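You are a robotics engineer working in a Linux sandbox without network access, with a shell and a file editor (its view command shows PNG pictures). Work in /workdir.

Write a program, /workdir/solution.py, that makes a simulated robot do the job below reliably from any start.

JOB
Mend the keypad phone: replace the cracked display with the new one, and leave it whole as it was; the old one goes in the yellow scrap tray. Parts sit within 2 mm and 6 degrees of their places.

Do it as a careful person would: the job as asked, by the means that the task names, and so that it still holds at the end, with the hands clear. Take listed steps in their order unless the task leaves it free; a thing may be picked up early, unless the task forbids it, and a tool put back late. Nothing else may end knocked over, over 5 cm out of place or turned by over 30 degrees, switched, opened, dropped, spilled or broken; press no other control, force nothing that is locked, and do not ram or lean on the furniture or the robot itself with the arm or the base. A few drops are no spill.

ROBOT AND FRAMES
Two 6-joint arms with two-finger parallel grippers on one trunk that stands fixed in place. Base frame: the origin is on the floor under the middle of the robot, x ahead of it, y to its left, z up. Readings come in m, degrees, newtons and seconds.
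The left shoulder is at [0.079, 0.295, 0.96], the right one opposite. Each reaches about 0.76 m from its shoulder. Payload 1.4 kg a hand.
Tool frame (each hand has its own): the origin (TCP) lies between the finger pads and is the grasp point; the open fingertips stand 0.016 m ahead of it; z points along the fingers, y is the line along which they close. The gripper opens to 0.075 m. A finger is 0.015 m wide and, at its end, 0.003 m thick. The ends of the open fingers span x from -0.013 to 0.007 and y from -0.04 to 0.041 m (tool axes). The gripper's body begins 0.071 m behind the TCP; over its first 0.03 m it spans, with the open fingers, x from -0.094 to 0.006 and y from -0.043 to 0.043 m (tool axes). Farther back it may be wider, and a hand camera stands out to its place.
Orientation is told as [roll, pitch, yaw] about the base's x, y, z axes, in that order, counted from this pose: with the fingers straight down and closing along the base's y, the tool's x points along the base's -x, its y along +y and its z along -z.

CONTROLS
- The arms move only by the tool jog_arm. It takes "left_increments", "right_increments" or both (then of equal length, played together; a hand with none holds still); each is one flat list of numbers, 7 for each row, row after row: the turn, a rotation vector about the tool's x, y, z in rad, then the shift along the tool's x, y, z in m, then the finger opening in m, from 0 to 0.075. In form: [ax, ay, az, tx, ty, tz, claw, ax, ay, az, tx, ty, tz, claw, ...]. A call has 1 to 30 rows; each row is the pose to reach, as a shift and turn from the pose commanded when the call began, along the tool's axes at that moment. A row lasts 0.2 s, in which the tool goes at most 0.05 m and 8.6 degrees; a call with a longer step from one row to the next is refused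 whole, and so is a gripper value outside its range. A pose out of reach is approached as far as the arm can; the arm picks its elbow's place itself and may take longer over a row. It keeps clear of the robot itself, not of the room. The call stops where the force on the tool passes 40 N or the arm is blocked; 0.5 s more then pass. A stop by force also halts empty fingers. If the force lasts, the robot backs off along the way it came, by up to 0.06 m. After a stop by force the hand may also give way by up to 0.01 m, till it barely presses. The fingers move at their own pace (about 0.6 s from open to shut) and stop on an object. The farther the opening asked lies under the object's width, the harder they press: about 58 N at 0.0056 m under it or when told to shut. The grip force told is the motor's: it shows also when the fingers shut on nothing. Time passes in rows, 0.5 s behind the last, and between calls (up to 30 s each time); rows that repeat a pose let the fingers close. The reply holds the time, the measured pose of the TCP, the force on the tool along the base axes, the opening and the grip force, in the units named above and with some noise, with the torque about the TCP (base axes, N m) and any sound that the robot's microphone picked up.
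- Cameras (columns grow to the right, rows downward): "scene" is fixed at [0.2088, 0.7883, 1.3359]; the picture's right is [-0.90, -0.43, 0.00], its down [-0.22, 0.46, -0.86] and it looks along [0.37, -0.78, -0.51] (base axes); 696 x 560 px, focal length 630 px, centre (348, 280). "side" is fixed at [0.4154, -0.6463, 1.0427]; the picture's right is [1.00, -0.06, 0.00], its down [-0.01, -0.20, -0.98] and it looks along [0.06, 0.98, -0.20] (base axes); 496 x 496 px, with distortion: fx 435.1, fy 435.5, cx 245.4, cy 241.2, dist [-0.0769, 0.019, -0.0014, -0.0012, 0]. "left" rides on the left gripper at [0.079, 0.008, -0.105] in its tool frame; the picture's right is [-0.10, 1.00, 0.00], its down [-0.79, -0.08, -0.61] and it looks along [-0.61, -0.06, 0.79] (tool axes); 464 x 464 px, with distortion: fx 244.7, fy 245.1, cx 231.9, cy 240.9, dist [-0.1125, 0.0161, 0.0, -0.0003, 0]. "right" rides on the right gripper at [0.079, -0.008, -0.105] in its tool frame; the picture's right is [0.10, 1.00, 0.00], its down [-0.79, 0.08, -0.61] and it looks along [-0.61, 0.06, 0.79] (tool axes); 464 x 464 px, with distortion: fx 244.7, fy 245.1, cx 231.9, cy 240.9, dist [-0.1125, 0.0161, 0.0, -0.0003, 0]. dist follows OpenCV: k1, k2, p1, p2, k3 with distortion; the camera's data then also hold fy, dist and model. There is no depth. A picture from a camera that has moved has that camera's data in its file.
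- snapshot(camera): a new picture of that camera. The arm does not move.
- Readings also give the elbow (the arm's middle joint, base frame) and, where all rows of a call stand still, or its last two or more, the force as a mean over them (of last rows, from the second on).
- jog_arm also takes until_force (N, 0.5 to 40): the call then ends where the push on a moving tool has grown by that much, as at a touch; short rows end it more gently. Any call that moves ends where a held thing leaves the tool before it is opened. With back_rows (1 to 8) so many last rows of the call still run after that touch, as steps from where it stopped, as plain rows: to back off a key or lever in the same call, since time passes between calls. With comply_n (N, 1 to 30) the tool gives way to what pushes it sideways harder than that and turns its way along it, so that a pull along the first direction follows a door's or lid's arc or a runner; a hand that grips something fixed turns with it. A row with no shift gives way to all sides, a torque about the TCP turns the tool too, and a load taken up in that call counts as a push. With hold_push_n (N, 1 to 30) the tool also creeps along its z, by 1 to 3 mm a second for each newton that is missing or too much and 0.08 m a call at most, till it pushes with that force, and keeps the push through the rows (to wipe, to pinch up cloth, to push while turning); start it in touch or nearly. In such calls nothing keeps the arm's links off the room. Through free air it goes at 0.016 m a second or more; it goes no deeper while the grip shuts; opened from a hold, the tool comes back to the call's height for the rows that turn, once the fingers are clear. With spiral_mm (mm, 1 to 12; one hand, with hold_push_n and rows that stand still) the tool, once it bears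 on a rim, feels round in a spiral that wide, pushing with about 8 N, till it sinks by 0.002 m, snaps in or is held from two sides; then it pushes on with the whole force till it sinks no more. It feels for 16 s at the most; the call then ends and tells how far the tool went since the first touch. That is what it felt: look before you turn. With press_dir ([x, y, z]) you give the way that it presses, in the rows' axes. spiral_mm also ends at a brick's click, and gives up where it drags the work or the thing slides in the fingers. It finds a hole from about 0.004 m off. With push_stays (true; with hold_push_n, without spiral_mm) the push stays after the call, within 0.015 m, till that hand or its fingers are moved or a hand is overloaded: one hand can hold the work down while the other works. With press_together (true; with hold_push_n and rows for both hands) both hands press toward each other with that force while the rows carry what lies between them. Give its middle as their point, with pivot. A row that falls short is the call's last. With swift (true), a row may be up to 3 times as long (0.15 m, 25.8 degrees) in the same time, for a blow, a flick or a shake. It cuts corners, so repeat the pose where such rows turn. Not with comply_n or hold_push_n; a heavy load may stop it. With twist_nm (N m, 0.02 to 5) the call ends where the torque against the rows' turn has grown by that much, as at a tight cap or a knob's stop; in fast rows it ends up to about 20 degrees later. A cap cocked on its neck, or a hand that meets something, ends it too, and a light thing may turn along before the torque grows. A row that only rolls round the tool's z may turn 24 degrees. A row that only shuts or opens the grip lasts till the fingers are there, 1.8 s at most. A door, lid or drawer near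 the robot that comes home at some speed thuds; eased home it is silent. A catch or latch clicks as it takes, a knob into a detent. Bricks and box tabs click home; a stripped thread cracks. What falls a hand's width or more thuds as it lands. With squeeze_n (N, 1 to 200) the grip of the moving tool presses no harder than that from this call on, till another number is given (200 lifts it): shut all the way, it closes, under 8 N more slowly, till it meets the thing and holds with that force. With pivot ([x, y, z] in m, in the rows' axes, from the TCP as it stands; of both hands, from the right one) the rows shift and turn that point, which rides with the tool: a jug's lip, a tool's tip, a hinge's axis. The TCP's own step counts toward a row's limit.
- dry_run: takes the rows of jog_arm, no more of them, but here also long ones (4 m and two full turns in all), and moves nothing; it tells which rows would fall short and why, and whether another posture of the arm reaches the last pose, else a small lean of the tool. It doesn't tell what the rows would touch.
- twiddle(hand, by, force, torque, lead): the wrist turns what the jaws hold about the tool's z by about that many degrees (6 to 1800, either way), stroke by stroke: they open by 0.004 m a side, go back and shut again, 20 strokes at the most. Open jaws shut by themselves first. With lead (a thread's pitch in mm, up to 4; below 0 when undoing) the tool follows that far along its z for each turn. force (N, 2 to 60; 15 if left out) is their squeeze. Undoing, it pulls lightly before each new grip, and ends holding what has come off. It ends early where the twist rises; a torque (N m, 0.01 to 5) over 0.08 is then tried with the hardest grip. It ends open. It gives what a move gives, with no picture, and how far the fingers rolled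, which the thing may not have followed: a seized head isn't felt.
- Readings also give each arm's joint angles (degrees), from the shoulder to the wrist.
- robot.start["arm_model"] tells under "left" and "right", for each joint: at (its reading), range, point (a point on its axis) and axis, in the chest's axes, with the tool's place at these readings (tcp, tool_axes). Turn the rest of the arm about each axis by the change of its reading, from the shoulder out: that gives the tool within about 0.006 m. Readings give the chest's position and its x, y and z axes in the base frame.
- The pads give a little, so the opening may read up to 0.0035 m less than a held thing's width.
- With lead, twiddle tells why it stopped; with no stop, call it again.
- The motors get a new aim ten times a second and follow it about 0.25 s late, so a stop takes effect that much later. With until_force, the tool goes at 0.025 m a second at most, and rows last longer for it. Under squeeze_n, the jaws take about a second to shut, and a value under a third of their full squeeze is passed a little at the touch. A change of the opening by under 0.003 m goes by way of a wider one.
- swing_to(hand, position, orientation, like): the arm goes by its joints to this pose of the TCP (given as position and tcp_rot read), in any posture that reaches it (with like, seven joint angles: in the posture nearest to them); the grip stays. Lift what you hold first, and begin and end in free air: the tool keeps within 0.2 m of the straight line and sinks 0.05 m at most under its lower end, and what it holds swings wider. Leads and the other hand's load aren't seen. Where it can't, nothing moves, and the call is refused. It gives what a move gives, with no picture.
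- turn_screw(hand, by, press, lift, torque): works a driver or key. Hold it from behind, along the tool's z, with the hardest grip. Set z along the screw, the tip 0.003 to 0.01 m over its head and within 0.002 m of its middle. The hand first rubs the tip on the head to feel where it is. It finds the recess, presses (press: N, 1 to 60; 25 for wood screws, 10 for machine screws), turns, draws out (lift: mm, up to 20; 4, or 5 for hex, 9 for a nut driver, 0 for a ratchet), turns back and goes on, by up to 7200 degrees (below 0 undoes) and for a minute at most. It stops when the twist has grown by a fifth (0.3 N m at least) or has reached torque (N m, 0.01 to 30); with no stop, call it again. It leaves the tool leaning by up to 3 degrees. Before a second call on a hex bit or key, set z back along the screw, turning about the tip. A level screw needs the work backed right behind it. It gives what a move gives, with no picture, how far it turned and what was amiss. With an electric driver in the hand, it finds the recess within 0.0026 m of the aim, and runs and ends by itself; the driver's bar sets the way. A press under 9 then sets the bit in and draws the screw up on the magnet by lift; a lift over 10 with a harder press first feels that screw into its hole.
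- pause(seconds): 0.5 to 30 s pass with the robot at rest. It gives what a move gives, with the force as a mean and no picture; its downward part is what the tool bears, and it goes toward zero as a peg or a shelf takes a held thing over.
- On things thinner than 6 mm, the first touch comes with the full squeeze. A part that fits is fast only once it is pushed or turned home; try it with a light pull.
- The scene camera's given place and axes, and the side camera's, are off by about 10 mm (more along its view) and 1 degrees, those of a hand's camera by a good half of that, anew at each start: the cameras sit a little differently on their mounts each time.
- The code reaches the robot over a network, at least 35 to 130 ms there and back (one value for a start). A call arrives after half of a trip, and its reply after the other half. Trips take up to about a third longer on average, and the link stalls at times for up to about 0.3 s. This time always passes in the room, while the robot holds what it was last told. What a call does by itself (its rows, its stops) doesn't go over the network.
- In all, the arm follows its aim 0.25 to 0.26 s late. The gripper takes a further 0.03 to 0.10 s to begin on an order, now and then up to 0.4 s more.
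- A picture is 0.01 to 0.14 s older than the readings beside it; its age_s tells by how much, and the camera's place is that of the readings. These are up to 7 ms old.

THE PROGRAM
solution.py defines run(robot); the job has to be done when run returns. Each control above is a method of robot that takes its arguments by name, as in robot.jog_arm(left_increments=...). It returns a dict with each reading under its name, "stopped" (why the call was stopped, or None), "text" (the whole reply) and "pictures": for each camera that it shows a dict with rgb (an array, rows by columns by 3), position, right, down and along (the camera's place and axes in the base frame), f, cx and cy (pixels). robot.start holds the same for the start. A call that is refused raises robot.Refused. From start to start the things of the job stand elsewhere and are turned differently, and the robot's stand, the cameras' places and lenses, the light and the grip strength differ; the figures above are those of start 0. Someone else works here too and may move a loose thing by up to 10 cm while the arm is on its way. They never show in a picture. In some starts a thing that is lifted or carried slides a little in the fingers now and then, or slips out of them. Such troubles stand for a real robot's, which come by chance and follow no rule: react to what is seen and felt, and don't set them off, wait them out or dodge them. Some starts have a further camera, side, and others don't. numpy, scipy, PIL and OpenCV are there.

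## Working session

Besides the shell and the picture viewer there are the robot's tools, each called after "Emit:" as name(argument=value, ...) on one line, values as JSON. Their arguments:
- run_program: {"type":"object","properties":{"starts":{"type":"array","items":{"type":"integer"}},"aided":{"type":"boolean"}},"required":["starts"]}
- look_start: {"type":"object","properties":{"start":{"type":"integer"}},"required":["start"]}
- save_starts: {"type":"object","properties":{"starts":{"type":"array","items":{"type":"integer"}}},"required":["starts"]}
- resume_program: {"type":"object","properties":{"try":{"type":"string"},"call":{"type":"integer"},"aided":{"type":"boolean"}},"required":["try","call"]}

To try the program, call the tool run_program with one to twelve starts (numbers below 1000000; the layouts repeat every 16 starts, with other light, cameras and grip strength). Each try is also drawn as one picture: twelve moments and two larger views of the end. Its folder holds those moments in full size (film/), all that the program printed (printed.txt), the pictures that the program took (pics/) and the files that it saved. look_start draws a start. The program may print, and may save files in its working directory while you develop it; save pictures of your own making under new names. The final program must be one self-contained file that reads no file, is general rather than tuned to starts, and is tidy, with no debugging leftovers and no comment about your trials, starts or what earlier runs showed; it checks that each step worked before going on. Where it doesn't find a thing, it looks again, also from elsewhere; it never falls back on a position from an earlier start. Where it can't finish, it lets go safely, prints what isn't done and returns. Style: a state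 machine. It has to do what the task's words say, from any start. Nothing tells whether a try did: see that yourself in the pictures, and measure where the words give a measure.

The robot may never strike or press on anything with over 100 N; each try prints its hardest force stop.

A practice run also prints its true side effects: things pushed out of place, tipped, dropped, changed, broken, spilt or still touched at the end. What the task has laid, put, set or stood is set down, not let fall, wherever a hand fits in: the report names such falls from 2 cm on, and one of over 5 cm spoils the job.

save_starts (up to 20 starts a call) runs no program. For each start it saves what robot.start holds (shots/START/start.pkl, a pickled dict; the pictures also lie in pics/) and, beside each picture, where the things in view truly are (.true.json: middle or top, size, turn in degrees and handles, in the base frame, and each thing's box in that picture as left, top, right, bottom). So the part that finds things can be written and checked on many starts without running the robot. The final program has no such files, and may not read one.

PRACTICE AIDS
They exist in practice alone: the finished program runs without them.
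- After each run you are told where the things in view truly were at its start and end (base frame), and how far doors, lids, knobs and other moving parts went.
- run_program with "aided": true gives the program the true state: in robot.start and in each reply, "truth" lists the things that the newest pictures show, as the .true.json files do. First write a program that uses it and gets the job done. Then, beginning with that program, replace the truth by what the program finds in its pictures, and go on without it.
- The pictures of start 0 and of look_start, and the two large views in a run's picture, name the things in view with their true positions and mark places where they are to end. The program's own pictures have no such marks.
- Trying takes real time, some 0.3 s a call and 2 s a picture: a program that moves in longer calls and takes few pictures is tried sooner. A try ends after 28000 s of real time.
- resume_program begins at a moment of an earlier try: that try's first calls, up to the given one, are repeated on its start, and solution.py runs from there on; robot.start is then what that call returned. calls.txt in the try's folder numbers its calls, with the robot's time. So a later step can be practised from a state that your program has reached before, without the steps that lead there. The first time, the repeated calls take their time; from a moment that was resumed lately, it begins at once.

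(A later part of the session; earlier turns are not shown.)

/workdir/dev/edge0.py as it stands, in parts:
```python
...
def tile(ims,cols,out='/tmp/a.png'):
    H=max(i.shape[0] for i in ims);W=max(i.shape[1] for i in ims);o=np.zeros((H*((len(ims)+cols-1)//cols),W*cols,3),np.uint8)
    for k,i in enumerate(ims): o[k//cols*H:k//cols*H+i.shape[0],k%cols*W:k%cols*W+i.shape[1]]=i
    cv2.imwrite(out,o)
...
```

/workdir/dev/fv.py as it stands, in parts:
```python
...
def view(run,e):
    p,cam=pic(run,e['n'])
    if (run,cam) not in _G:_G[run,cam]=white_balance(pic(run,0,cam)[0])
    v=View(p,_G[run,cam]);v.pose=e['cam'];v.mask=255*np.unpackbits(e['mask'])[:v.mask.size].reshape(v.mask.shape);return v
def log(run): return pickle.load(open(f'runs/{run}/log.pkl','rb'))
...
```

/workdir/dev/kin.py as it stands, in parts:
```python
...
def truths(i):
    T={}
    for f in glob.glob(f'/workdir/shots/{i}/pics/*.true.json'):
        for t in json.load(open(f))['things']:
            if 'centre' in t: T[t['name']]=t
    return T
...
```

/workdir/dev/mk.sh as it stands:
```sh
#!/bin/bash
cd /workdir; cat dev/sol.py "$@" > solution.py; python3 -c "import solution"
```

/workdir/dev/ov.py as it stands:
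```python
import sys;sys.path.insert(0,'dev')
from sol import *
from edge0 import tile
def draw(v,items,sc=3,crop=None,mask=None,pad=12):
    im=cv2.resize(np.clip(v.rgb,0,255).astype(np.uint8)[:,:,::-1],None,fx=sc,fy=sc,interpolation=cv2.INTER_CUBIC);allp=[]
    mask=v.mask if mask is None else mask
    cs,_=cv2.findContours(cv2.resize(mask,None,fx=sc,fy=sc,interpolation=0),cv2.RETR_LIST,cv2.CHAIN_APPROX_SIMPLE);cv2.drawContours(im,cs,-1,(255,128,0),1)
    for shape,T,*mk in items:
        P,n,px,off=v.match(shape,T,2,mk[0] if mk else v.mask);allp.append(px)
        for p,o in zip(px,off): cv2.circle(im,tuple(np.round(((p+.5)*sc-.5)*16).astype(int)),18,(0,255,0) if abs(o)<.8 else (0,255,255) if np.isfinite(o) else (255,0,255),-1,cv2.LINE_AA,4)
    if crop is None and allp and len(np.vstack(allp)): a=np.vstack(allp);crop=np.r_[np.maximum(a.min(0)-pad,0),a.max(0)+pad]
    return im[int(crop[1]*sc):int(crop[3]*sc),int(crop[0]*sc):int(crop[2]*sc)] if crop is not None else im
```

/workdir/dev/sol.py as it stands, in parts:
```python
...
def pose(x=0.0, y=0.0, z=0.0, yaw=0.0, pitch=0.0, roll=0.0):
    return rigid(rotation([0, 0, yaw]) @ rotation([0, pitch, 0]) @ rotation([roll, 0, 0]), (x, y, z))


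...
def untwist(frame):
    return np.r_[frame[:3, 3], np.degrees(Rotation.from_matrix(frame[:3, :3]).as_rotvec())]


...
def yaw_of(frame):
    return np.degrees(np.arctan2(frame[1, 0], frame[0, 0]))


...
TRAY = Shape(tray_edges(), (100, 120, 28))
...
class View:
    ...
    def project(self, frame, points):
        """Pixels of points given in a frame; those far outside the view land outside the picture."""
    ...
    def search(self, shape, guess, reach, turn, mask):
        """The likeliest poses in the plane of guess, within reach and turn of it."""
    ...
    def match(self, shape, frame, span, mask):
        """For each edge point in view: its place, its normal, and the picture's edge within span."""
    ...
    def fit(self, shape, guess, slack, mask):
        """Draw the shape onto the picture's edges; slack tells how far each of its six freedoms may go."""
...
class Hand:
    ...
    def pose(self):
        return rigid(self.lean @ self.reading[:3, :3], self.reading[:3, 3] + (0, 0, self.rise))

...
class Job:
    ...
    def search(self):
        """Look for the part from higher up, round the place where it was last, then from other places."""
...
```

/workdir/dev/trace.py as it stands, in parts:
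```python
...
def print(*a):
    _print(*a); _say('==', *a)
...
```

Emit:
run_program(starts=[9])

```text
start 9: the program ran to its end; ended at 518 s after 292 calls; force stops 0; side effects: none; picture: runs/025_start9/film.png
truly, at the start (base frame, m): rubber keypad middle [0.468, 0.15, 0.78], turned -90.0 degrees; new display middle [0.36, 0.006, 0.756], turned -118.0 degrees; steel display frame middle [0.49, 0.15, 0.777], turned -90.0 degrees; red front cover middle [0.49, 0.15, 0.777], turned -90.0 degrees; cracked display middle [0.516, 0.15, 0.777], turned -90.0 degrees; yellow scrap tray top [0.574, -0.079, 0.744], turned -105.0 degrees; green spares mat middle [0.36, 0.006, 0.747], turned -118.0 degrees; green ribbed mat middle [0.429, 0.339, 0.749], turned -75.0 degrees; yellow scrap tray middle [0.574, -0.079, 0.754], turned -105.0 degrees; keypad phone leaflet middle [0.735, 0.256, 0.873], turned -91.0 degrees
truly, at the end (base frame, m): rubber keypad middle [0.468, 0.15, 0.78], turned -90.0 degrees; new display middle [0.36, 0.006, 0.756], turned -118.0 degrees; steel display frame middle [0.49, 0.15, 0.777], turned -90.0 degrees; red front cover middle [0.49, 0.15, 0.777], turned -90.0 degrees; cracked display middle [0.516, 0.15, 0.777], turned -90.0 degrees; yellow scrap tray top [0.574, -0.079, 0.744], turned -105.0 degrees; green ribbed mat middle [0.429, 0.339, 0.749], turned -75.0 degrees; green spares mat middle [0.36, 0.006, 0.747], turned -118.0 degrees; keypad phone leaflet middle [0.735, 0.256, 0.873], turned -91.0 degrees; yellow scrap tray middle [0.574, -0.079, 0.754], turned -105.0 degrees
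```

```bash
cd /workdir; dev/mk.sh dev/trace.py; sort -s -k1,1 runs/025_start9/say.txt
```

```text
full    510 creep [0.6 0.2 3.9] nudged [1.8 0.3 0.2] eased [-1.5  1.  -0.4] closed [ 1.  -0.6  1.2] total [-0.5  0.5  0.8] el 45
full    510 creep [1.1 0.2 2.1] nudged [ 0.5 -0.7 -0.4] eased [-0.8 -0.1  1.3] closed [ 0.3 -0.2  1.9] total [-0.4 -0.3  3.2] el 47
full    430 creep [0.1 0.5 2.5] nudged [ 0.8  0.1 -0.5] eased [-1.   0.7 -1.4] closed [ 0.7 -1.   1.4] total [-0.3 -0.3  0. ] el 72
full    430 creep [-0.4 -1.   1.8] nudged [-0.7 -0.4 -0.1] eased [-1.   0.1  0.2] closed [ 0.2 -0.   0.1] total [-0.8  0.1  0.3] el 70
full    530 creep [-1.1  0.   1.9] nudged [-0.5  0.2  0.4] eased [-0.5 -0.5 -0.6] closed [-0.2  0.2 -0.5] total [-0.7 -0.3 -1.1] el 80
full    530 creep [-0.1 -0.7  1.7] nudged [ 0.2 -0.3  0. ] eased [-0.2 -0.6 -1.3] closed [-0.5  0.2 -0.4] total [-0.7 -0.4 -1.7] el 79
full    480 creep [-1.3  0.4  0.6] nudged [-0.5  0.2  0.1] eased [-0.1 -0.3 -0.7] closed [ 0.  -0.5  0.2] total [-0.1 -0.8 -0.5] el 78
full    480 creep [ 0.1 -0.7  0.9] nudged [-1.5 -0.5 -1.1] eased [-0.9 -0.2 -0.6] closed [-1.7 -0.5 -0.7] total [-2.6 -0.7 -1.3] el 78
none    510 creep [-0.7 -0.3  1. ] nudged [ 0.2 -0.3 -0.6] eased [0. 0. 0.] closed [-1.5 -0.  -1.9] total [-1.5 -0.  -1.9] el 49
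none    510 creep [0.4 0.3 1.8] nudged [-0.1 -0.2 -0.1] eased [0. 0. 0.] closed [0. 0. 0.] total [0. 0. 0.] el 48
none    430 creep [-1.2 -0.4  0.2] nudged [-1.2 -0.4  0.2] eased [0. 0. 0.] closed [-0.7  0.6 -2.9] total [-0.7  0.6 -2.9] el 72
none    430 creep [-1.1 -1.1  2.8] nudged [-1.3 -1.  -1.6] eased [0. 0. 0.] closed [-1.   0.7 -2. ] total [-1.   0.7 -2. ] el 72
none    530 creep [-1.3  1.3  2. ] nudged [-1.8  0.7 -1.7] eased [0. 0. 0.] closed [ 0.   0.2 -2.6] total [ 0.   0.2 -2.6] el 77
none    530 creep [-0.7  0.2  2.9] nudged [-0.5  0.4 -0.1] eased [0. 0. 0.] closed [-0.1 -0.  -1.1] total [-0.1 -0.  -1.1] el 78
none    480 creep [ 0.  -0.4  2.2] nudged [-0.4  0.4 -0.4] eased [0. 0. 0.] closed [-0.6 -0.5 -1.2] total [-0.6 -0.5 -1.2] el 76
none    480 creep [-0.1 -1.3  1. ] nudged [-0.6 -0.7 -1.3] eased [0. 0. 0.] closed [-0.1 -0.2 -0.1] total [-0.1 -0.2 -0.1] el 78
sh      510 creep [ 0.6 -0.   2.7] nudged [ 1.5  0.  -0.2] eased [-0.8  0.3 -3.2] closed [-1.3  0.6  0.8] total [-2.1  0.9 -2.4] el 51
sh      510 creep [ 0.9 -1.7  3.2] nudged [ 0.5 -1.  -0.7] eased [ 0.4 -0.5 -0.5] closed [-1.9  0.2 -0.8] total [-1.5 -0.3 -1.3] el 48
sh      430 creep [-0.5  0.   1.6] nudged [-0.7 -0.2 -1. ] eased [-0.9  0.3 -1.3] closed [ 1.3 -0.3 -0. ] total [ 0.3  0.1 -1.3] el 71
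sh      430 creep [-1.  -0.7  1.8] nudged [-0.6 -0.5  0.4] eased [-1.8  0.3 -1.2] closed [ 1.6  0.1 -0.2] total [-0.2  0.4 -1.4] el 71
sh      530 creep [-0.9 -0.2  2.3] nudged [-0.7 -0.5 -0.4] eased [ 0.3 -0.3 -0.2] closed [-0.   0.2 -0.2] total [ 0.2 -0.1 -0.4] el 79
sh      530 creep [-1.2 -1.5  0.9] nudged [-0.6 -1.2  0.4] eased [ 0.9 -0.4 -0.8] closed [ 0.1  0.3 -1.3] total [ 1.  -0.1 -2.1] el 78
sh      480 creep [-1.6  0.5  0.4] nudged [-1.6  0.5  0.4] eased [-0.2  0.2 -1.2] closed [-0.  -0.5  0. ] total [-0.2 -0.3 -1.2] el 78
sh      480 creep [-0.9 -0.7  0.8] nudged [-0.5 -0.4 -1. ] eased [-0.2  0.4 -0.4] closed [-0.2  0.   0. ] total [-0.4  0.4 -0.4] el 76
shhalf  510 creep [-0.3 -0.4 -0.3] nudged [-0.3 -0.4 -0.3] eased [ 0.9 -0.5  1.6] closed [-0.6  1.4 -2.7] total [ 0.3  0.9 -1.1] el 46
shhalf  510 creep [ 0.1 -0.6  1.7] nudged [-0.1 -1.3 -1.1] eased [0.1 0.8 0.6] closed [-1.4  0.2 -1.3] total [-1.2  1.1 -0.7] el 45
shhalf  430 creep [-0.3  0.4  1.9] nudged [ 0.   0.2 -0.6] eased [-0.3 -0.3  0.2] closed [-1.   1.1 -2.7] total [-1.3  0.8 -2.5] el 70
shhalf  430 creep [-0.6  1.3  2.4] nudged [-0.1 -0.  -0.2] eased [ 0.9  0.4 -0.2] closed [-1.   0.3  0.3] total [-0.   0.7  0.1] el 69
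shhalf  530 creep [-0.5 -0.7  2.4] nudged [-0.6 -0.7  0. ] eased [-0.   0.6 -2.4] closed [-2.9 -1.4 -2.4] total [-3.  -0.8 -4.8] el 80
shhalf  530 creep [0.1 0.1 2.2] nudged [-1.2  0.2 -1.8] eased [ 0.8  0.6 -1. ] closed [-1.3 -0.1 -2.2] total [-0.6  0.5 -3.2] el 80
shhalf  480 creep [-0.9  0.   0.8] nudged [-1.3  0.4 -0.8] eased [0.9 0.1 0.4] closed [ 0.3 -0.3 -1.3] total [ 1.2 -0.2 -0.9] el 78
shhalf  480 creep [-1.1  0.2  1.5] nudged [-0.8  0.  -0.2] eased [-0.1  0.  -3.8] closed [-1.   0.4 -0.5] total [-1.1  0.4 -4.3] el 78
shslow  510 creep [-0.4 -0.1  0.7] nudged [-0.7  1.5 -1.5] eased [ 3.1 -0.9  5.3] closed [-1.4 -0.5 -3.9] total [ 1.7 -1.5  1.4] el 49
shslow  510 creep [-0.2 -0.1  1.4] nudged [ 1.3 -0.7  0.5] eased [ 0.7  0.5 -1.5] closed [-2.8  0.7 -3.1] total [-2.1  1.2 -4.6] el 47
shslow  430 creep [ 1.3 -0.5  2. ] nudged [-0.2 -0.2 -0.8] eased [-1.8  0.6 -2.1] closed [ 0.   0.3 -0.3] total [-1.8  0.9 -2.4] el 73
shslow  430 creep [ 0.5 -0.   2.5] nudged [ 0.1 -0.  -0. ] eased [-0.2  0.8 -0.5] closed [ 0.8 -1.1 -0.2] total [ 0.6 -0.3 -0.7] el 72
shslow  530 creep [-1.6  1.   2.4] nudged [-1.7  0.6 -1.9] eased [ 1.5 -0.6  0.8] closed [0. 0. 0.] total [ 1.5 -0.6  0.8] el 77
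shslow  530 creep [-1.2 -0.2  2. ] nudged [-1.5 -0.8 -1.4] eased [ 0.9  0.5 -0.8] closed [-0.1  0.1 -0.2] total [ 0.8  0.6 -1. ] el 77
shslow  480 creep [-1.3 -0.9  1.3] nudged [-1.3  0.1  0.2] eased [-0.2 -0.  -0.5] closed [-0.3  0.   0.1] total [-0.5 -0.  -0.4] el 77
shslow  480 creep [-0.3 -0.7  1.1] nudged [-0.2 -0.7 -1.2] eased [-0.5  0.3 -1.5] closed [-0.  -0.6  0. ] total [-0.5 -0.3 -1.5] el 77
slow    510 creep [-1.6  1.2  0.7] nudged [-1.2  1.1 -1.1] eased [-0.8  0.8  0.1] closed [ 1.1  0.8 -0.1] total [0.3 1.6 0. ] el 45
slow    510 creep [-1.3 -1.2  0.9] nudged [-1.1 -1.2  0.4] eased [-0.5  0.7 -0.3] closed [-0.3 -0.2  1.1] total [-0.8  0.5  0.8] el 45
slow    430 creep [ 0.6 -0.4  2.3] nudged [ 0.1 -0.6 -0.1] eased [-0.2  0.3 -0.2] closed [-0.2 -0.2  0.1] total [-0.4  0.1 -0.1] el 69
slow    430 creep [0.6 0.3 1.9] nudged [ 0.7 -0.4  0.2] eased [-0.7 -0.2 -0.6] closed [ 0.3  0.6 -0.2] total [-0.4  0.4 -0.8] el 71
slow    530 creep [-1.2 -0.6  2.1] nudged [-0.4 -1.   0.5] eased [-1.8 -0.1 -2. ] closed [ 0.2 -0.1  0.1] total [-1.6 -0.2 -1.9] el 77
slow    530 creep [-1.1 -1.6  1.9] nudged [-0.4 -1.5  0.2] eased [-0.  -0.  -2.3] closed [-0.4 -0.1 -0.2] total [-0.5 -0.1 -2.5] el 80
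slow    480 creep [-1.  -0.6  1.2] nudged [-1.5 -0.4 -0.8] eased [ 0.7  0.3 -0.3] closed [-1.6 -0.1 -0.9] total [-0.9  0.2 -1.2] el 77
slow    480 creep [ 0.1 -1.1  3.2] nudged [-0.1 -0.5 -1.7] eased [-0.1  0.  -1.5] closed [0.  0.1 0. ] total [-0.1  0.1 -1.5] el 76
```

```bash
cd /workdir; cat dev/fv.py; cat dev/t2.py; cat dev/t1.py; cat dev/say.sh; ls runs | tail -12
```

```text
"""overlay logged fits: fv.py RUN call[:NAME] ..."""
import sys,pickle,json,glob;sys.path.insert(0,'dev')
from ov import *
import sol
from PIL import Image
np.set_printoptions(precision=1,suppress=True,linewidth=200)
def pic(run,n,cam=None):
    if n==0: f=f'runs/{run}/pics/000_{cam}.png'
    else:
        calls=[int(l.split()[0]) for l in open(f'runs/{run}/calls.txt') if 'snapshot' in l]
        f=sorted((g for g in glob.glob(f'runs/{run}/pics/*.png') if '/000_' not in g),key=lambda g:int(g.split('/')[-1].split('_')[0]))[calls.index(n)]
    p=json.load(open(f[:-4]+'.json'));p['rgb']=np.array(Image.open(f).convert('RGB'));return p,f[:-4].split('_')[-1]
_G={}
def view(run,e):
    p,cam=pic(run,e['n'])
    if (run,cam) not in _G:_G[run,cam]=white_balance(pic(run,0,cam)[0])
    v=View(p,_G[run,cam]);v.pose=e['cam'];v.mask=255*np.unpackbits(e['mask'])[:v.mask.size].reshape(v.mask.shape);return v
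def log(run): return pickle.load(open(f'runs/{run}/log.pkl','rb'))
if __name__=='__main__':
    run=sys.argv[1];L=log(run);ims=[]
    for a in sys.argv[2:]:
        n,*nm=a.split(':');es=[e for e in L if e['kind']=='fit' and e['n']==int(n) and (e['name']==nm[0] if nm else e['name'] in('COVER','FRAME','DISPLAY'))]
        e=es[-1];v=view(run,e);sh=getattr(sol,e['name']);big=sh.radius>40
        im=draw(v,[(sh,e['pose'])],2 if sh.radius>70 else 3 if big else 5,pad=18).copy();cv2.putText(im,f"{n} {e['matched']}/{e['shown']}",(4,18),0,.6,(0,0,255),2);ims.append(im)
    tile(ims,3)
from t1 import *
import sol
class H(Hand):
    def __init__(s,st,side): s.arm=Arm(st,side);s.lean=np.eye(3);s.rise=0.;s.side=side
def need(h,P,gx,up,el):
    for tilt in range(0,41,2):
        T=P@pose(gx,0,2,0,-tilt);q=h.solve(raised(T,up),h.arm.zero);q0=h.solve(T,h.arm.zero)
        if q is not None and q0 is not None and min(q[2],q0[2])>el and min(np.abs(q-h.arm.limits).min(),np.abs(q0-h.arm.limits).min())>3:return f'{tilt:2d}'
    return ' -'
for i in range(16):
    T=truths(i);st=start(i);hs=[H(st,'left'),H(st,'right')];V,M,S,Y=[tp(T[n]) for n in NAMES]
    o=[]
    for nm,P,gx,up in[('cov',V@pose(0,0,33),0,22),('frm',V@pose(0,0,35),18,22),('dis',V@pose(26,0,35),0,22),('ribc',M@pose(0,78,10),0,30),('ribb',M@pose(0,5,14),18,30),('new',S@pose(0,0,14),0,30)]:
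        o.append(nm+' '+'/'.join(need(h,P,gx,up,55) for h in hs))
    t=[]
    for h in hs:
        x,y=Y[:2,3]-h.arm.points[0,:2];t.append(need(h,pose(*Y[:2,3],8,np.degrees(np.arctan2(y,x))),-10,36,55))
    print(f'{i:2d}',V[:2,3],M[:2,3],S[:2,3],Y[:2,3],' | '.join(o),'| tray','/'.join(t))
import sys,time,io,contextlib;sys.path.insert(0,'dev')
from sol import *
import sol
from kin import start,truths
np.set_printoptions(precision=1,suppress=True,linewidth=200)
class Fake:
    class Refused(Exception):pass
    def __init__(s,i): s.start=start(i)
def tp(t): return pose(*(1000*np.array(t['centre'][:2])),0,t['yaw']+90)
LAST=[]
of=View.fit
def fit(s,*a):
    r=of(s,*a);LAST.append(r);return r
View.fit=fit
NAMES=['red front cover','green ribbed mat','green spares mat','yellow scrap tray']
if __name__=='__main__':
  for i in (range(16) if len(sys.argv)<2 else map(int,sys.argv[1:])):
    t=time.time();LAST.clear();J=Job(Fake(i));T=truths(i)
    print(i,'cal',[untwist(inv(h.nominal_mount)@h.mount)[:3] for h in J.hands],[s.matched for s in LAST],round(time.time()-t,1))
    P=J.link.robot.start['pictures']
    for cam in('left','right','scene','side'):
        if cam not in P:continue
        t=time.time();v=J.hands[cam=='right'].view(P[cam]) if cam in('left','right') else View(P[cam],J.link.gains[cam]);o=[]
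        for f,n in zip(J.fixtures,NAMES):
            LAST.clear();ok=J.spot(v,f);b=max(LAST,key=lambda s:3*s.matched-s.shown) if LAST else None
            e=untwist(inv(tp(T[n]))@b.pose) if b else np.zeros(6)
            o.append(('+' if ok else '-')+(f'{b.matched}/{b.shown}({e[0]:.0f},{e[1]:.0f},{e[2]:.0f};{e[5]:.0f})' if b else ''))
        print('   ',cam.ljust(5),*[s.ljust(28) for s in o],round(time.time()-t,1))
#!/bin/bash
# say.sh RUN from to
awk -v a=$2 -v b=$3 '/^[0-9]+ /{n=$1} /^ +[0-9]+ [A-Z]/{n=$1} n>=a && n<=b' /workdir/runs/$1/say.txt | sed -e 's/grip \[.*rise/rise/' -e 's/  */ /g' -e 's/\[ /[/g' -e 's/ \]/]/g' | cut -c1-150
020_start3
021_start3
022_start1
022_start3
023_start0
023_start13
023_start2
023_start4
023_start5
023_start9
024_start9
025_start9
```

```bash
cd /workdir; cat > dev/q1.py <<'EOF'
from fv import *
from collections import defaultdict
R=defaultdict(list)
for run in sys.argv[1:]:
    for e in log(run):
        if e['kind']!='fit' or not e['ok'] or e['n']==0 or e['name']=='fingers':continue
        v=view(run,e);sh=getattr(sol,e['name'])
        pts,nor,pix,off=v.match(sh,e['pose'],2,v.mask);hit=np.abs(off)<.8
        # quadrant by the tangent in the shape's frame
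        a=np.arctan2(nor[:,1],nor[:,0])
        ex=v.project(e['pose'],np.array([[0,0,0],[10,0,0.]]));a0=np.arctan2(*(ex[1]-ex[0])[::-1])
        q=np.round((a-a0)/(np.pi/2)).astype(int)%4
        r=[(hit[q==k].mean() if (q==k).sum()>=8 else 1) for k in range(4)]
        R[e['name']].append((min(r),hit.mean(),len(hit)/len(sh.edges),run[4:],e['n']))
for k,v in R.items():
    v.sort();print(k,len(v),'pct',np.percentile([x[0] for x in v],[5,25,50])*100,np.percentile([x[1] for x in v],[1,5,25,50])*100);print('   ',[(round(a,2),round(b,2),round(c,2),d,e) for a,b,c,d,e in [(float(a),float(b),float(c),d,e) for a,b,c,d,e in v[:7]]])
EOF
python3 dev/q1.py 022_start1 022_start3 023_start0 023_start13 023_start2 023_start4 023_start5 023_start9
```

```text
Traceback (most recent call last):
  File "/workdir/dev/q1.py", line 7, in <module>
    v=view(run,e);sh=getattr(sol,e['name'])
  File "/workdir/dev/fv.py", line 15, in view
    p,cam=pic(run,e['n'])
          ~~~^^^^^^^^^^^^
  File "/workdir/dev/fv.py", line 11, in pic
    f=sorted((g for g in glob.glob(f'runs/{run}/pics/*.png') if '/000_' not in g),key=lambda g:int(g.split('/')[-1].split('_')[0]))[calls.index(n)]
                                                                                                                                    ~~~~~~~~~~~^^^
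ValueError: 4 is not in list
```

```bash
cd /workdir; head -8 runs/022_start1/calls.txt | cut -c1-100; head -8 runs/023_start0/calls.txt | cut -c1-100; ls runs/022_start1/pics | head; grep -c snapshot runs/022_start1/calls.txt; grep -n "reach" runs/022_start1/say.txt | head -12 | cut -c1-100
```

```text
1 4.7 s swing_to
2 5.4 s swing_to
3 6.2 s jog_arm
4 9.6 s jog_arm
5 14.0 s jog_arm
6 14.1 s snapshot
7 18.2 s jog_arm
8 18.3 s snapshot
1 3.6 s swing_to
2 4.3 s swing_to
3 5.1 s jog_arm
4 8.4 s jog_arm
5 12.9 s jog_arm
6 13.0 s snapshot
7 17.3 s jog_arm
8 17.4 s snapshot
000_left.json
000_left.png
000_right.json
000_right.png
000_scene.json
000_scene.png
000_side.json
000_side.png
008_left.json
008_left.png
74
1:      0 fingers reach 24 OK 92/92 d [-3.2  0.7  2.9 -0.6  0.2  0. ] 1.9
2:      0 fingers reach 24 OK 90/92 d [-13.   -4.8   6.   -0.2   0.5   0.2] 1.8
8:      4 CLOSED_PHONE reach 50.566787519082126 OK 247/323 d [ 11.3  -1.2 -10.3   2.9  -0.6   2.4] 0
9:      4 RIBBED_MAT reach 72.40338389882064 OK 200/233 d [  0.8  -1.8   0.1   1.1   1.3 -12.8] 0.5
10:      4 SPARES_MAT reach 29.449108645254444 OK 88/88 d [  4.   -6.   -6.9   0.3   2.3 -18.1] 0.2
11:      4 TRAY reach 36.19478553604096 FAIL 39/41 d [  39.1   18.3    2.3    0.2    2.1 -101.8] 0.2
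12:      4 TRAY reach 36.19478553604096 OK 99/99 d [ -3.6   0.8  -4.3   1.8   0.6 -18.7] 0.2
16:      6 VICE reach 25 OK 123/158 d [-1.  -8.5  0.3  0.9  1.8 -1.1] 0.2
17:      6 COVER reach 20 OK 138/142 d [ 0.6 -0.1 -1.4  0.6  0.1  0.1] 0.1
21:      8 VICE reach 0 OK 121/133 d [-0.1  0.3  0.4  0.3  0.1  0. ] 0.0
22:      8 COVER reach 0 OK 137/142 d [ 0.4  0.  -1.   0.  -0.2  0.1] 0.0
25:      10 VICE reach 0 OK 111/128 d [-0.2 -0.3 -0.2 -0.   0.   0. ] 0.0
```

```bash
cd /workdir; sed -i "s/if e\['kind'\]!='fit' or not e\['ok'\] or e\['n'\]==0 or/if e['kind']!='fit' or not e['ok'] or e['n']<=4 or/" dev/q1.py; python3 dev/q1.py 022_start1 022_start3 023_start0 023_start13 023_start2 023_start4 023_start5 023_start9
```

```text
VICE 240 pct [68.6 82.1 89.8] [83.3 85.5 90.4 95.5]
    [(0.55, 0.87, 0.76, 'start1', 161), (0.57, 0.78, 0.76, 'start1', 6), (0.59, 0.84, 0.61, 'start9', 220), (0.62, 0.85, 0.68, 'start9', 53), (0.62, 0.87, 0.61, 'start1', 10), (0.62, 0.84, 0.54, 'start9', 69), (0.62, 0.87, 0.57, 'start9', 296)]
COVER 135 pct [78.6 91.7 95.8] [88.2 94.  97.2 98.3]
    [(0.5, 0.95, 0.85, 'start4', 23), (0.65, 0.86, 0.85, 'start1', 221), (0.7, 0.87, 0.85, 'start1', 215), (0.73, 0.91, 1.0, 'start3', 26), (0.73, 0.91, 1.0, 'start3', 142), (0.76, 0.91, 0.85, 'start1', 219), (0.79, 0.94, 0.84, 'start5', 15)]
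RIBBED_MAT 104 pct [48.3 66.7 79. ] [75.2 78.8 86.3 91.4]
    [(0.43, 0.83, 0.58, 'start4', 21), (0.44, 0.85, 0.48, 'start5', 66), (0.45, 0.84, 0.52, 'start2', 21), (0.45, 0.81, 0.53, 'start13', 30), (0.46, 0.79, 0.53, 'start0', 19), (0.48, 0.76, 0.54, 'start4', 23), (0.5, 0.69, 0.61, 'start4', 19)]
FRAME 126 pct [75. 92. 96.] [80.3 86.  97.8 98.9]
    [(0.61, 0.83, 0.86, 'start0', 40), (0.64, 0.78, 0.86, 'start3', 39), (0.67, 0.83, 0.85, 'start2', 40), (0.68, 0.82, 0.86, 'start1', 64), (0.7, 0.86, 0.85, 'start4', 52), (0.73, 0.84, 0.86, 'start13', 48), (0.75, 0.8, 0.85, 'start13', 176)]
DISPLAY 151 pct [ 54.4  89.5 100. ] [ 63.2  68.8  96.8 100. ]
    [(0.25, 0.78, 0.53, 'start1', 101), (0.42, 0.61, 0.53, 'start2', 62), (0.42, 0.67, 1.0, 'start2', 74), (0.44, 0.65, 0.53, 'start1', 84), (0.45, 0.62, 1.0, 'start4', 82), (0.47, 0.69, 0.53, 'start2', 89), (0.53, 0.68, 1.0, 'start1', 91)]
TRAY 22 pct [ 0.  51.  84.4] [62.7 69.9 80.1 96.1]
    [(0.0, 0.61, 0.78, 'start4', 82), (0.0, 0.73, 0.62, 'start2', 62), (0.0, 0.75, 0.69, 'start4', 73), (0.0, 0.81, 0.63, 'start2', 64), (0.38, 0.77, 0.71, 'start4', 75), (0.5, 0.7, 0.64, 'start4', 77), (0.54, 0.8, 0.67, 'start2', 69)]
SPARES_MAT 45 pct [86.4 90.9 95.5] [95.1 96.1 97.3 98.7]
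    [(0.82, 0.95, 0.83, 'start1', 97), (0.86, 0.96, 0.84, 'start1', 125), (0.86, 0.96, 0.86, 'start4', 84), (0.86, 0.96, 0.94, 'start4', 108), (0.86, 0.97, 1.0, 'start4', 103), (0.91, 0.97, 0.82, 'start1', 101), (0.91, 0.97, 0.83, 'start1', 109)]
```

```bash
cd /workdir; python3 dev/fv.py 023_start2 62:TRAY 64:TRAY 69:TRAY; cp /tmp/a.png /tmp/b.png; python3 dev/fv.py 023_start4 73:TRAY 75:TRAY 82:TRAY; python3 -c "
import cv2,numpy as np
a=cv2.imread('/tmp/a.png');b=cv2.imread('/tmp/b.png');w=max(a.shape[1],b.shape[1])
p=lambda i:np.pad(i,((0,0),(0,w-i.shape[1]),(0,0)))
cv2.imwrite('/tmp/a.png',np.vstack([p(b),p(a)]))"; dev/say.sh 023_start2 58 70
```

```text
58 l grasp.grip t 91.2 [414.5 91. 37.2 0.3 -0.8 2.7] lag [-1.5 0.4 -1.4] F [-1.7, 0.7, 0.3] w 32.9 el 84
 59 VICE reach 0 OK 138/148 d [-0.9 -0.9 0.4 0. 0.1 -0.1] 0.0
 59 DISPLAY reach 0 OK 62/62 d [0.3 0.1 0.1 -0. -0.8 0.2] 0.0
 hand in part [-0.6 0.1 1.7 0.3 -0.9 -0.1] rise -1.6 lean [1.3 2.2 0.1]
== lift cracked display
60 l lift.move t 94.4 [413. 92.6 57.6 0.5 -0.5 2.7] err [-1.5 1.6 -3.1] lag [-3.3 2.5 -8.7] F [1.0, 0.2, -2.1] w 32.9 el 83
== carry cracked display
61 l carry.travel t 97.4 [477.7 -107.2 47.3 0.2 -25. -44.] err [0.1 -2.2 -0.7] lag [-0.5 1.7 2.7] F [-4.6, 4.7, -0.6] w 32.9 el 50
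 62 DISPLAY reach 0 OK 38/62 d [0.3 -0. 0.8 0.2 -3.3 0.2] 0.0
 held [-0.8 0.1 1. 0.1 2.5 -0.3]
 62 TRAY reach 25 FAIL 18/73 d [-23.7 -5.5 -0.1 0. 0.7 6.] 0.1
 62 TRAY reach 45 FAIL 45/93 d [-46.8 -4.7 1.5 -0.7 1.6 4.3] 0.1
 62 TRAY reach 36.19478553604096 OK 53/73 d [2. -7.2 -0. -1.3 -0.1 -87.] 0.4
63 l carry.travel t 99.3 [433.3 -119.4 40.4 0.1 -20.7 -48.5] err [-3. -0.5 -7.6] lag [0.4 1.9 -11.] F [6.0, -6.2, -1.5] w 32.9 el 52
 64 DISPLAY reach 0 OK 58/62 d [-0.2 0.1 -0.5 -0.4 2.5 0.2] 0.0
 held [-0.7 -0. 1.4 0.5 -0. -0.5]
 64 TRAY reach 25 FAIL 45/80 d [-3.7 9.2 -0.7 -0.9 0.3 1.] 0.1
 64 TRAY reach 45 FAIL 45/80 d [-3.7 9.2 -0.7 -0.9 0.3 1.] 0.2
 64 TRAY reach 36.19478553604096 OK 60/74 d [-3.1 0.2 1.2 -1.9 -2.4 3.7] 0.4
65 l travel.move t 101.0 [433.4 -116.9 44.1 0.1 -20.1 -48.4] err [-1.4 2. -3.9] lag [-0.6 3.7 -11.] F [-3.8, 4.3, -0.3] w 32.9 el 51
66 l carry.travel t 102.0 [432.4 -91.8 43.8 0.7 -17.7 -47.] err [-0.9 0.7 -4.2] lag [-3.6 0.1 -8.2] F [2.7, -4.1, -0.7] w 32.9 el 57
 67 DISPLAY reach 0 OK 62/62 d [0.1 -0. -0.1 0.2 -0.1 -0.1] 0.0
 held [-0.8 0. 1.5 0.3 0.1 -0.3]
 67 TRAY reach 25 OK 73/82 d [2.6 -5.2 2.3 -1.4 0.5 0.6] 0.1
== set_down cracked display
68 l set_down.creep t 105.7 [436.6 -98.3 28.6 0.5 -18.2 -47.1] err [1.7 -0.2 2.9] lag [0.3 -0.7 6.9] F [0.6, -0.1, 1.0] w 32.9 el 57
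 69 DISPLAY reach 0 OK 62/62 d [-0.1 0. 0. -0. 0.2 0.] 0.0
 held [-0.7 0. 1.4 0.3 -0.1 -0.4]
 69 TRAY reach 0 OK 63/79 d [-1.6 -1.1 -0. -0.5 0.5 -1.2] 0.0
70 l set_down.creep t 108.8 [434.5 -98.1 14.8 0.4 -18.1 -47.2] err [0.2 -0.1 2.1] lag [1.8 -2. 9.] F [2.6, -2.0, 2.9] w 32.9 el 58
```

View /tmp/a.png

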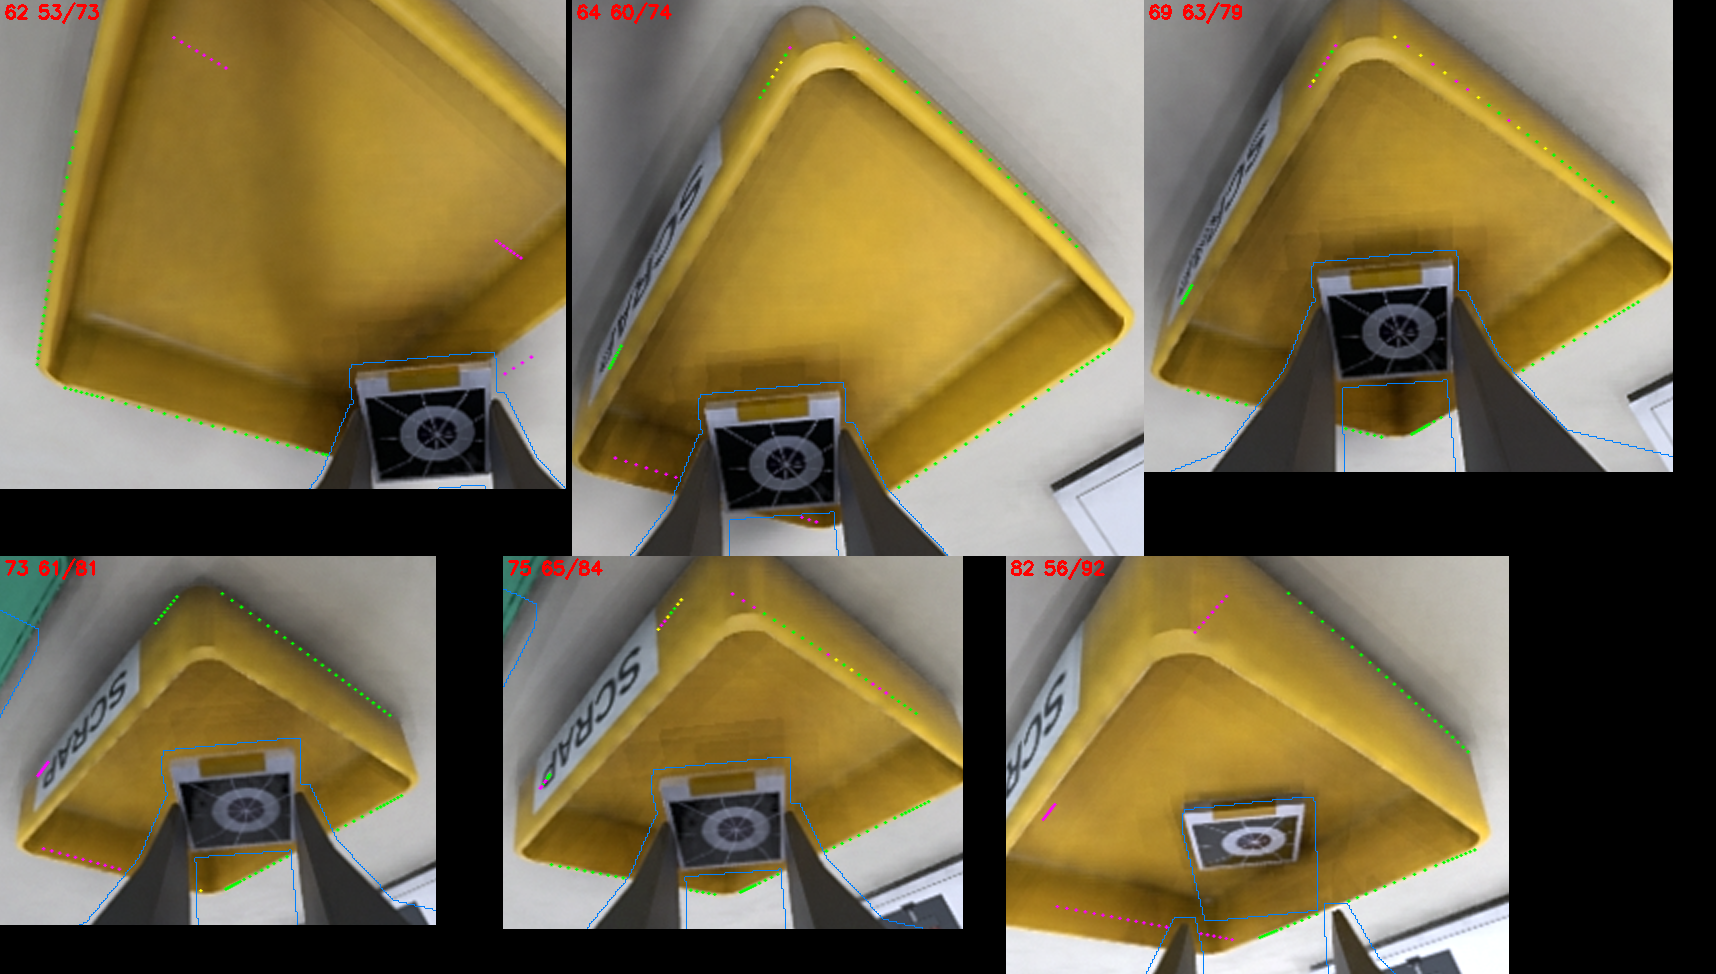

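```bash
cd /workdir; grep -m3 "TRAY" runs/023_start2/say.txt | cut -c1-110; ls runs/023_start2; cat > dev/q2.py <<'EOF'
from fv import *
from kin import truths
import time
for run,i in(('023_start2',2),('023_start4',4)):
    print('true tray',truths(i)['yellow scrap tray']['centre'],truths(i)['yellow scrap tray']['yaw'])
    print([ (e['n'],e['pose'][:3,3],round(yaw_of(e['pose']))) for e in log(run) if e['kind']=='fit' and e['name']=='TRAY' and e['ok']])
ims=[]
for run,ns in(('023_start2',(62,64,69)),('023_start4',(73,75,82))):
    L=log(run)
    for n in ns:
        e=[e for e in L if e['kind']=='fit' and e['n']==n and e['name']=='TRAY'][0];v=view(run,e);t=time.time()
        S=[v.fit(TRAY,s,(8,8,8,3,3,4),v.mask) for z in range(-18,19,6) for s in v.search(TRAY,e['guess']@pose(z=z),60,20,v.mask)]
        b=max(S,key=lambda s:3*s.matched-s.shown);print(n,b.matched,b.shown,untwist(inv(e['guess'])@b.pose),round(time.time()-t,1))
        im=draw(v,[(TRAY,b.pose)],2,pad=30).copy();ims.append(im)
tile(ims,3)
EOF
python3 dev/q2.py
```

```text
      4 TRAY reach 36.19478553604096 OK 96/99 d [ 12.4 -15.  -19.2  -6.2   3.4  -2. ] 0.1
      62 TRAY reach 25 FAIL 18/73 d [-23.7  -5.5  -0.1   0.    0.7   6. ] 0.1
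      62 TRAY reach 45 FAIL 45/93 d [-46.8  -4.7   1.5  -0.7   1.6   4.3] 0.1
calls.txt
film
film.png
log.pkl
pics
printed.txt
say.txt
solution.py
true tray [0.44, -0.085, 0.754] -89.0
[(4, array([ 487.1, -113.4,  -19.2]), -2), (62, array([ 442.9, -129.7,   -0. ]), -87), (64, array([ 440.2, -101. ,    1.2]), 4), (67, array([ 443.1, -106.1,    2.3]), 4), (69, array([ 441.8, -106.3,   -0. ]), 3), (74, array([ 441.7, -105.7,    1.3]), 4)]
true tray [0.525, -0.112, 0.754] -90.0
[(4, array([ 518.7, -109.8,   -9.2]), 1), (73, array([ 528.7, -137.4,    3.1]), 3), (75, array([ 532.7, -147.9,    0.8]), 5), (77, array([ 553. , -137.1,   -0.8]), 2), (82, array([ 551.9, -139.6,   -0.6]), 2)]
62 81 81 [-54.5   9.2   8.4  -2.    1.1   5.3] 2.1
64 61 77 [ 12.5  11.7 -11.3  -1.   -1.6   0.6] 1.6
69 75 81 [-7.3  7.1  4.  -0.3  0.9 -0.8] 1.7
73 78 81 [  6.6 -26.7   6.   -1.3   1.6   0.5] 1.4
75 81 84 [-4.3  2.2  6.  -0.9  2.2 -1.3] 1.4
82 87 91 [-25.5   2.3  11.2  -0.2   1.   -0.9] 1.5
```

View /tmp/a.png

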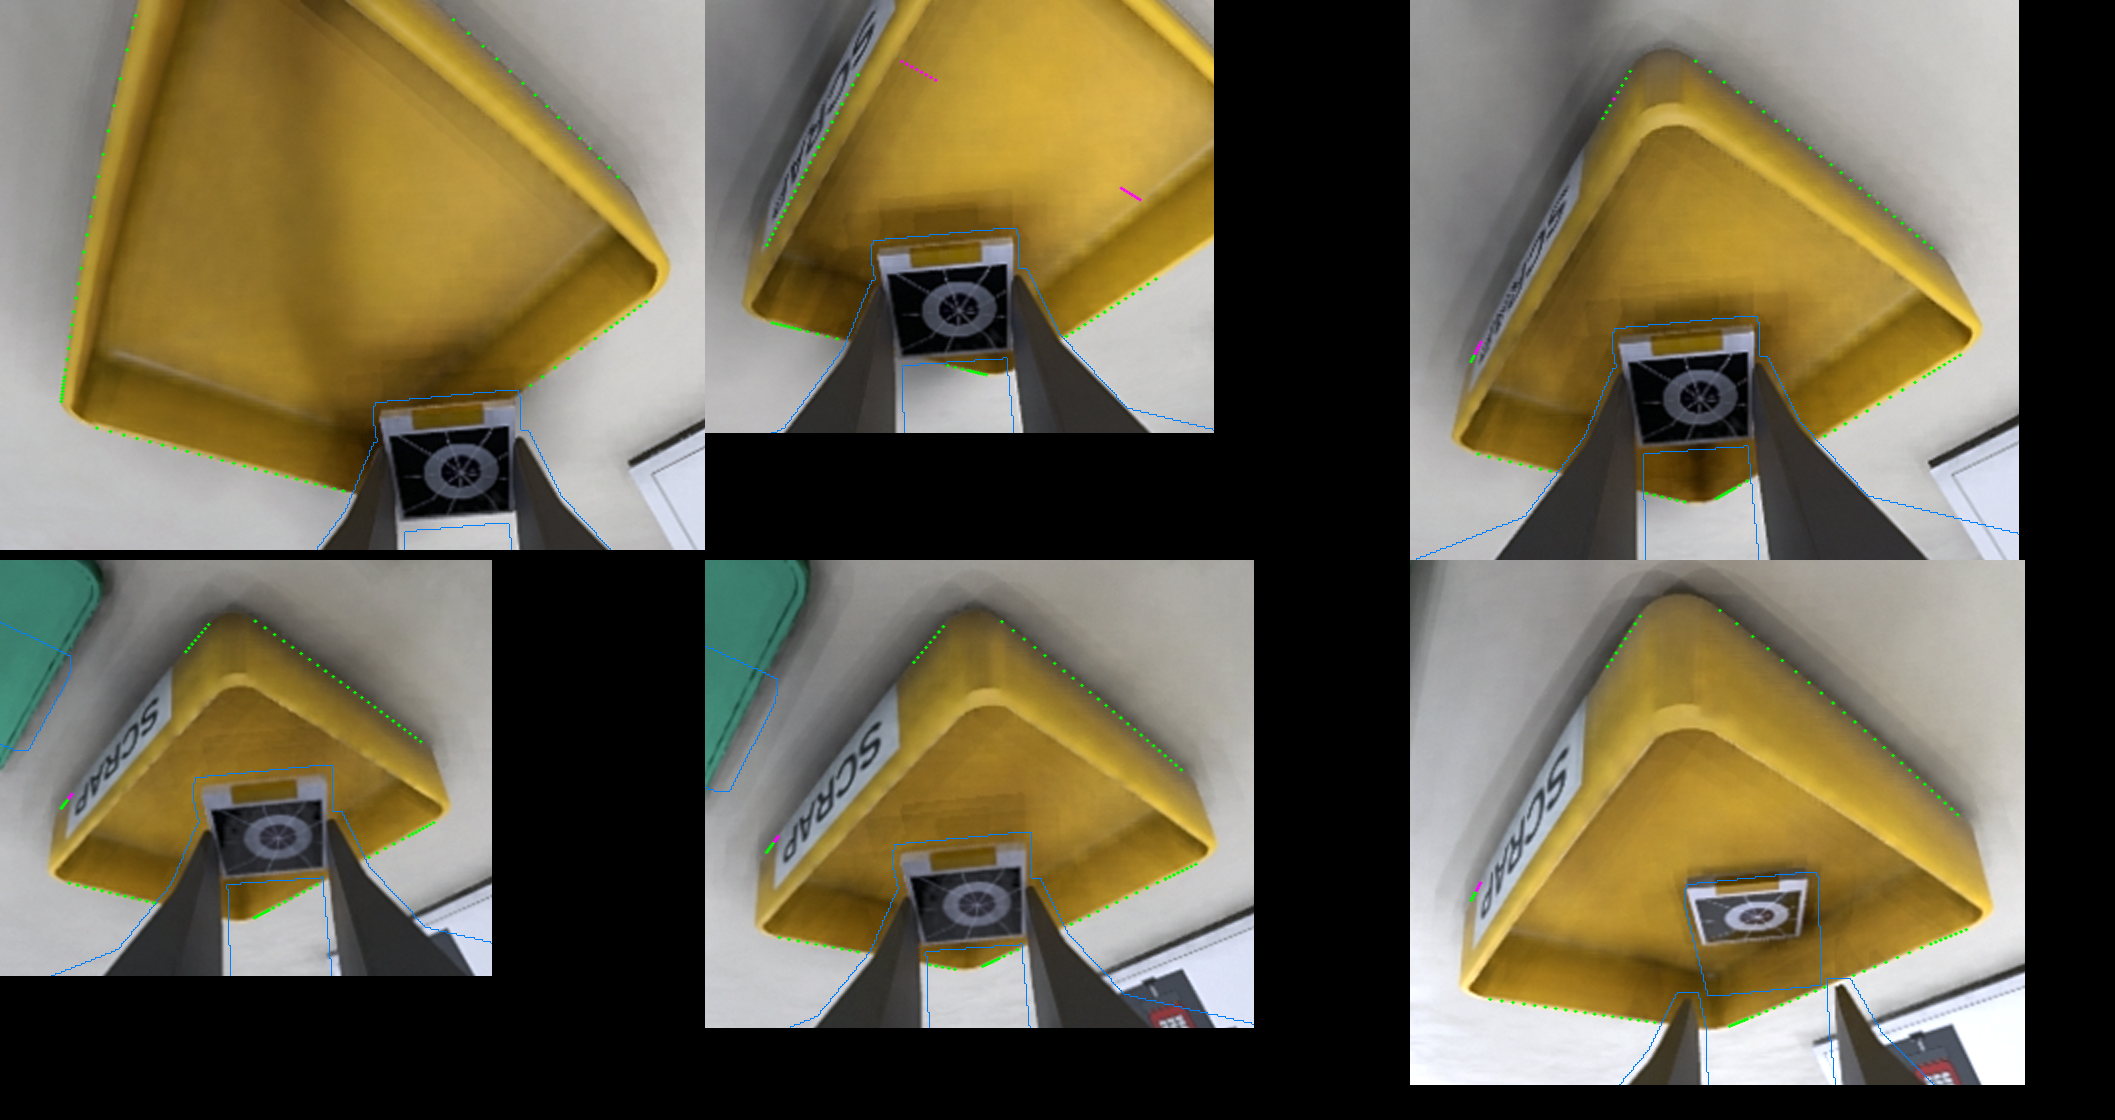

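```bash
cd /workdir; for r in runs/022* runs/023*; do echo $r $(grep -E '^== (lift|push_home|grasp|seat)|!!' $r/say.txt | sed -e 's/== grasp.*/g/' -e 's/== lift \(...\).*/L\1/' -e 's/== seat.*/s/' -e 's/== push_home \(...\).*/P\1/' -e "s/.*heard: *\([^]]*\)'.*/<\1>/" | tr '\n' ' '); done; grep -h '!!' runs/023_start2/say.txt
```

```text
runs/022_start1 g g Lcov <pop> g g Ldis <pop> g <pop> Lcra g g g Lnew s Pnew <snap> g Lnew <pop> s Pnew <snap> g Ldis s Pdis <snap> g g g Lcov s Pcov <snap>
runs/022_start3 g Lcov <pop> g Ldis <pop> g Lcra <pop> g Lnew s Pnew g Lnew s Pnew <snap> g Ldis s Pdis <snap> g Lcov s Pcov <snap>
runs/023_start0 g Lcov <pop> g <pop> Ldis
runs/023_start13 g g Lcov <pop> g Ldis <pop> g g Lcra <pop> g Lnew s Pnew <snap> <pop> g g g g Lnew s Pnew <snap> g Ldis s Pdis <snap> g Lcov s Pcov <snap>
runs/023_start2 g Lcov <pop> g <pop> Ldis g <pop> Lcra g Lnew s Pnew <snap> <pop> g Ldis s Pdis <snap> g Lcov s Pcov <snap>
runs/023_start4 g Lcov <pop> g g Ldis <pop> g Lcra <pop> g g g g g
runs/023_start5 g <pop> g <snap> g Lcov <pop> g <pop> Ldis
runs/023_start9 g Lcov <pop> g g g g Ldis <pop> <snap> <pop> g g Ldis g Lcra <pop> g Lcra g g Lnew s Pnew <snap> g g Ldis s Pdis <snap> g g Lcov s Pcov <snap> g g Lcov <pop> s Pcov <pop> <snap> s Pcov <snap>
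   !! 17 jog_arm ['heard: pop'] None
   !! 36 jog_arm ['heard: pop'] None
   !! 58 jog_arm ['heard: pop'] None
   !! 95 jog_arm ['heard: snap'] None
   !! 97 jog_arm ['heard: pop'] None
   !! 122 jog_arm ['heard: snap'] None
   !! 145 jog_arm ['heard: snap'] None
```

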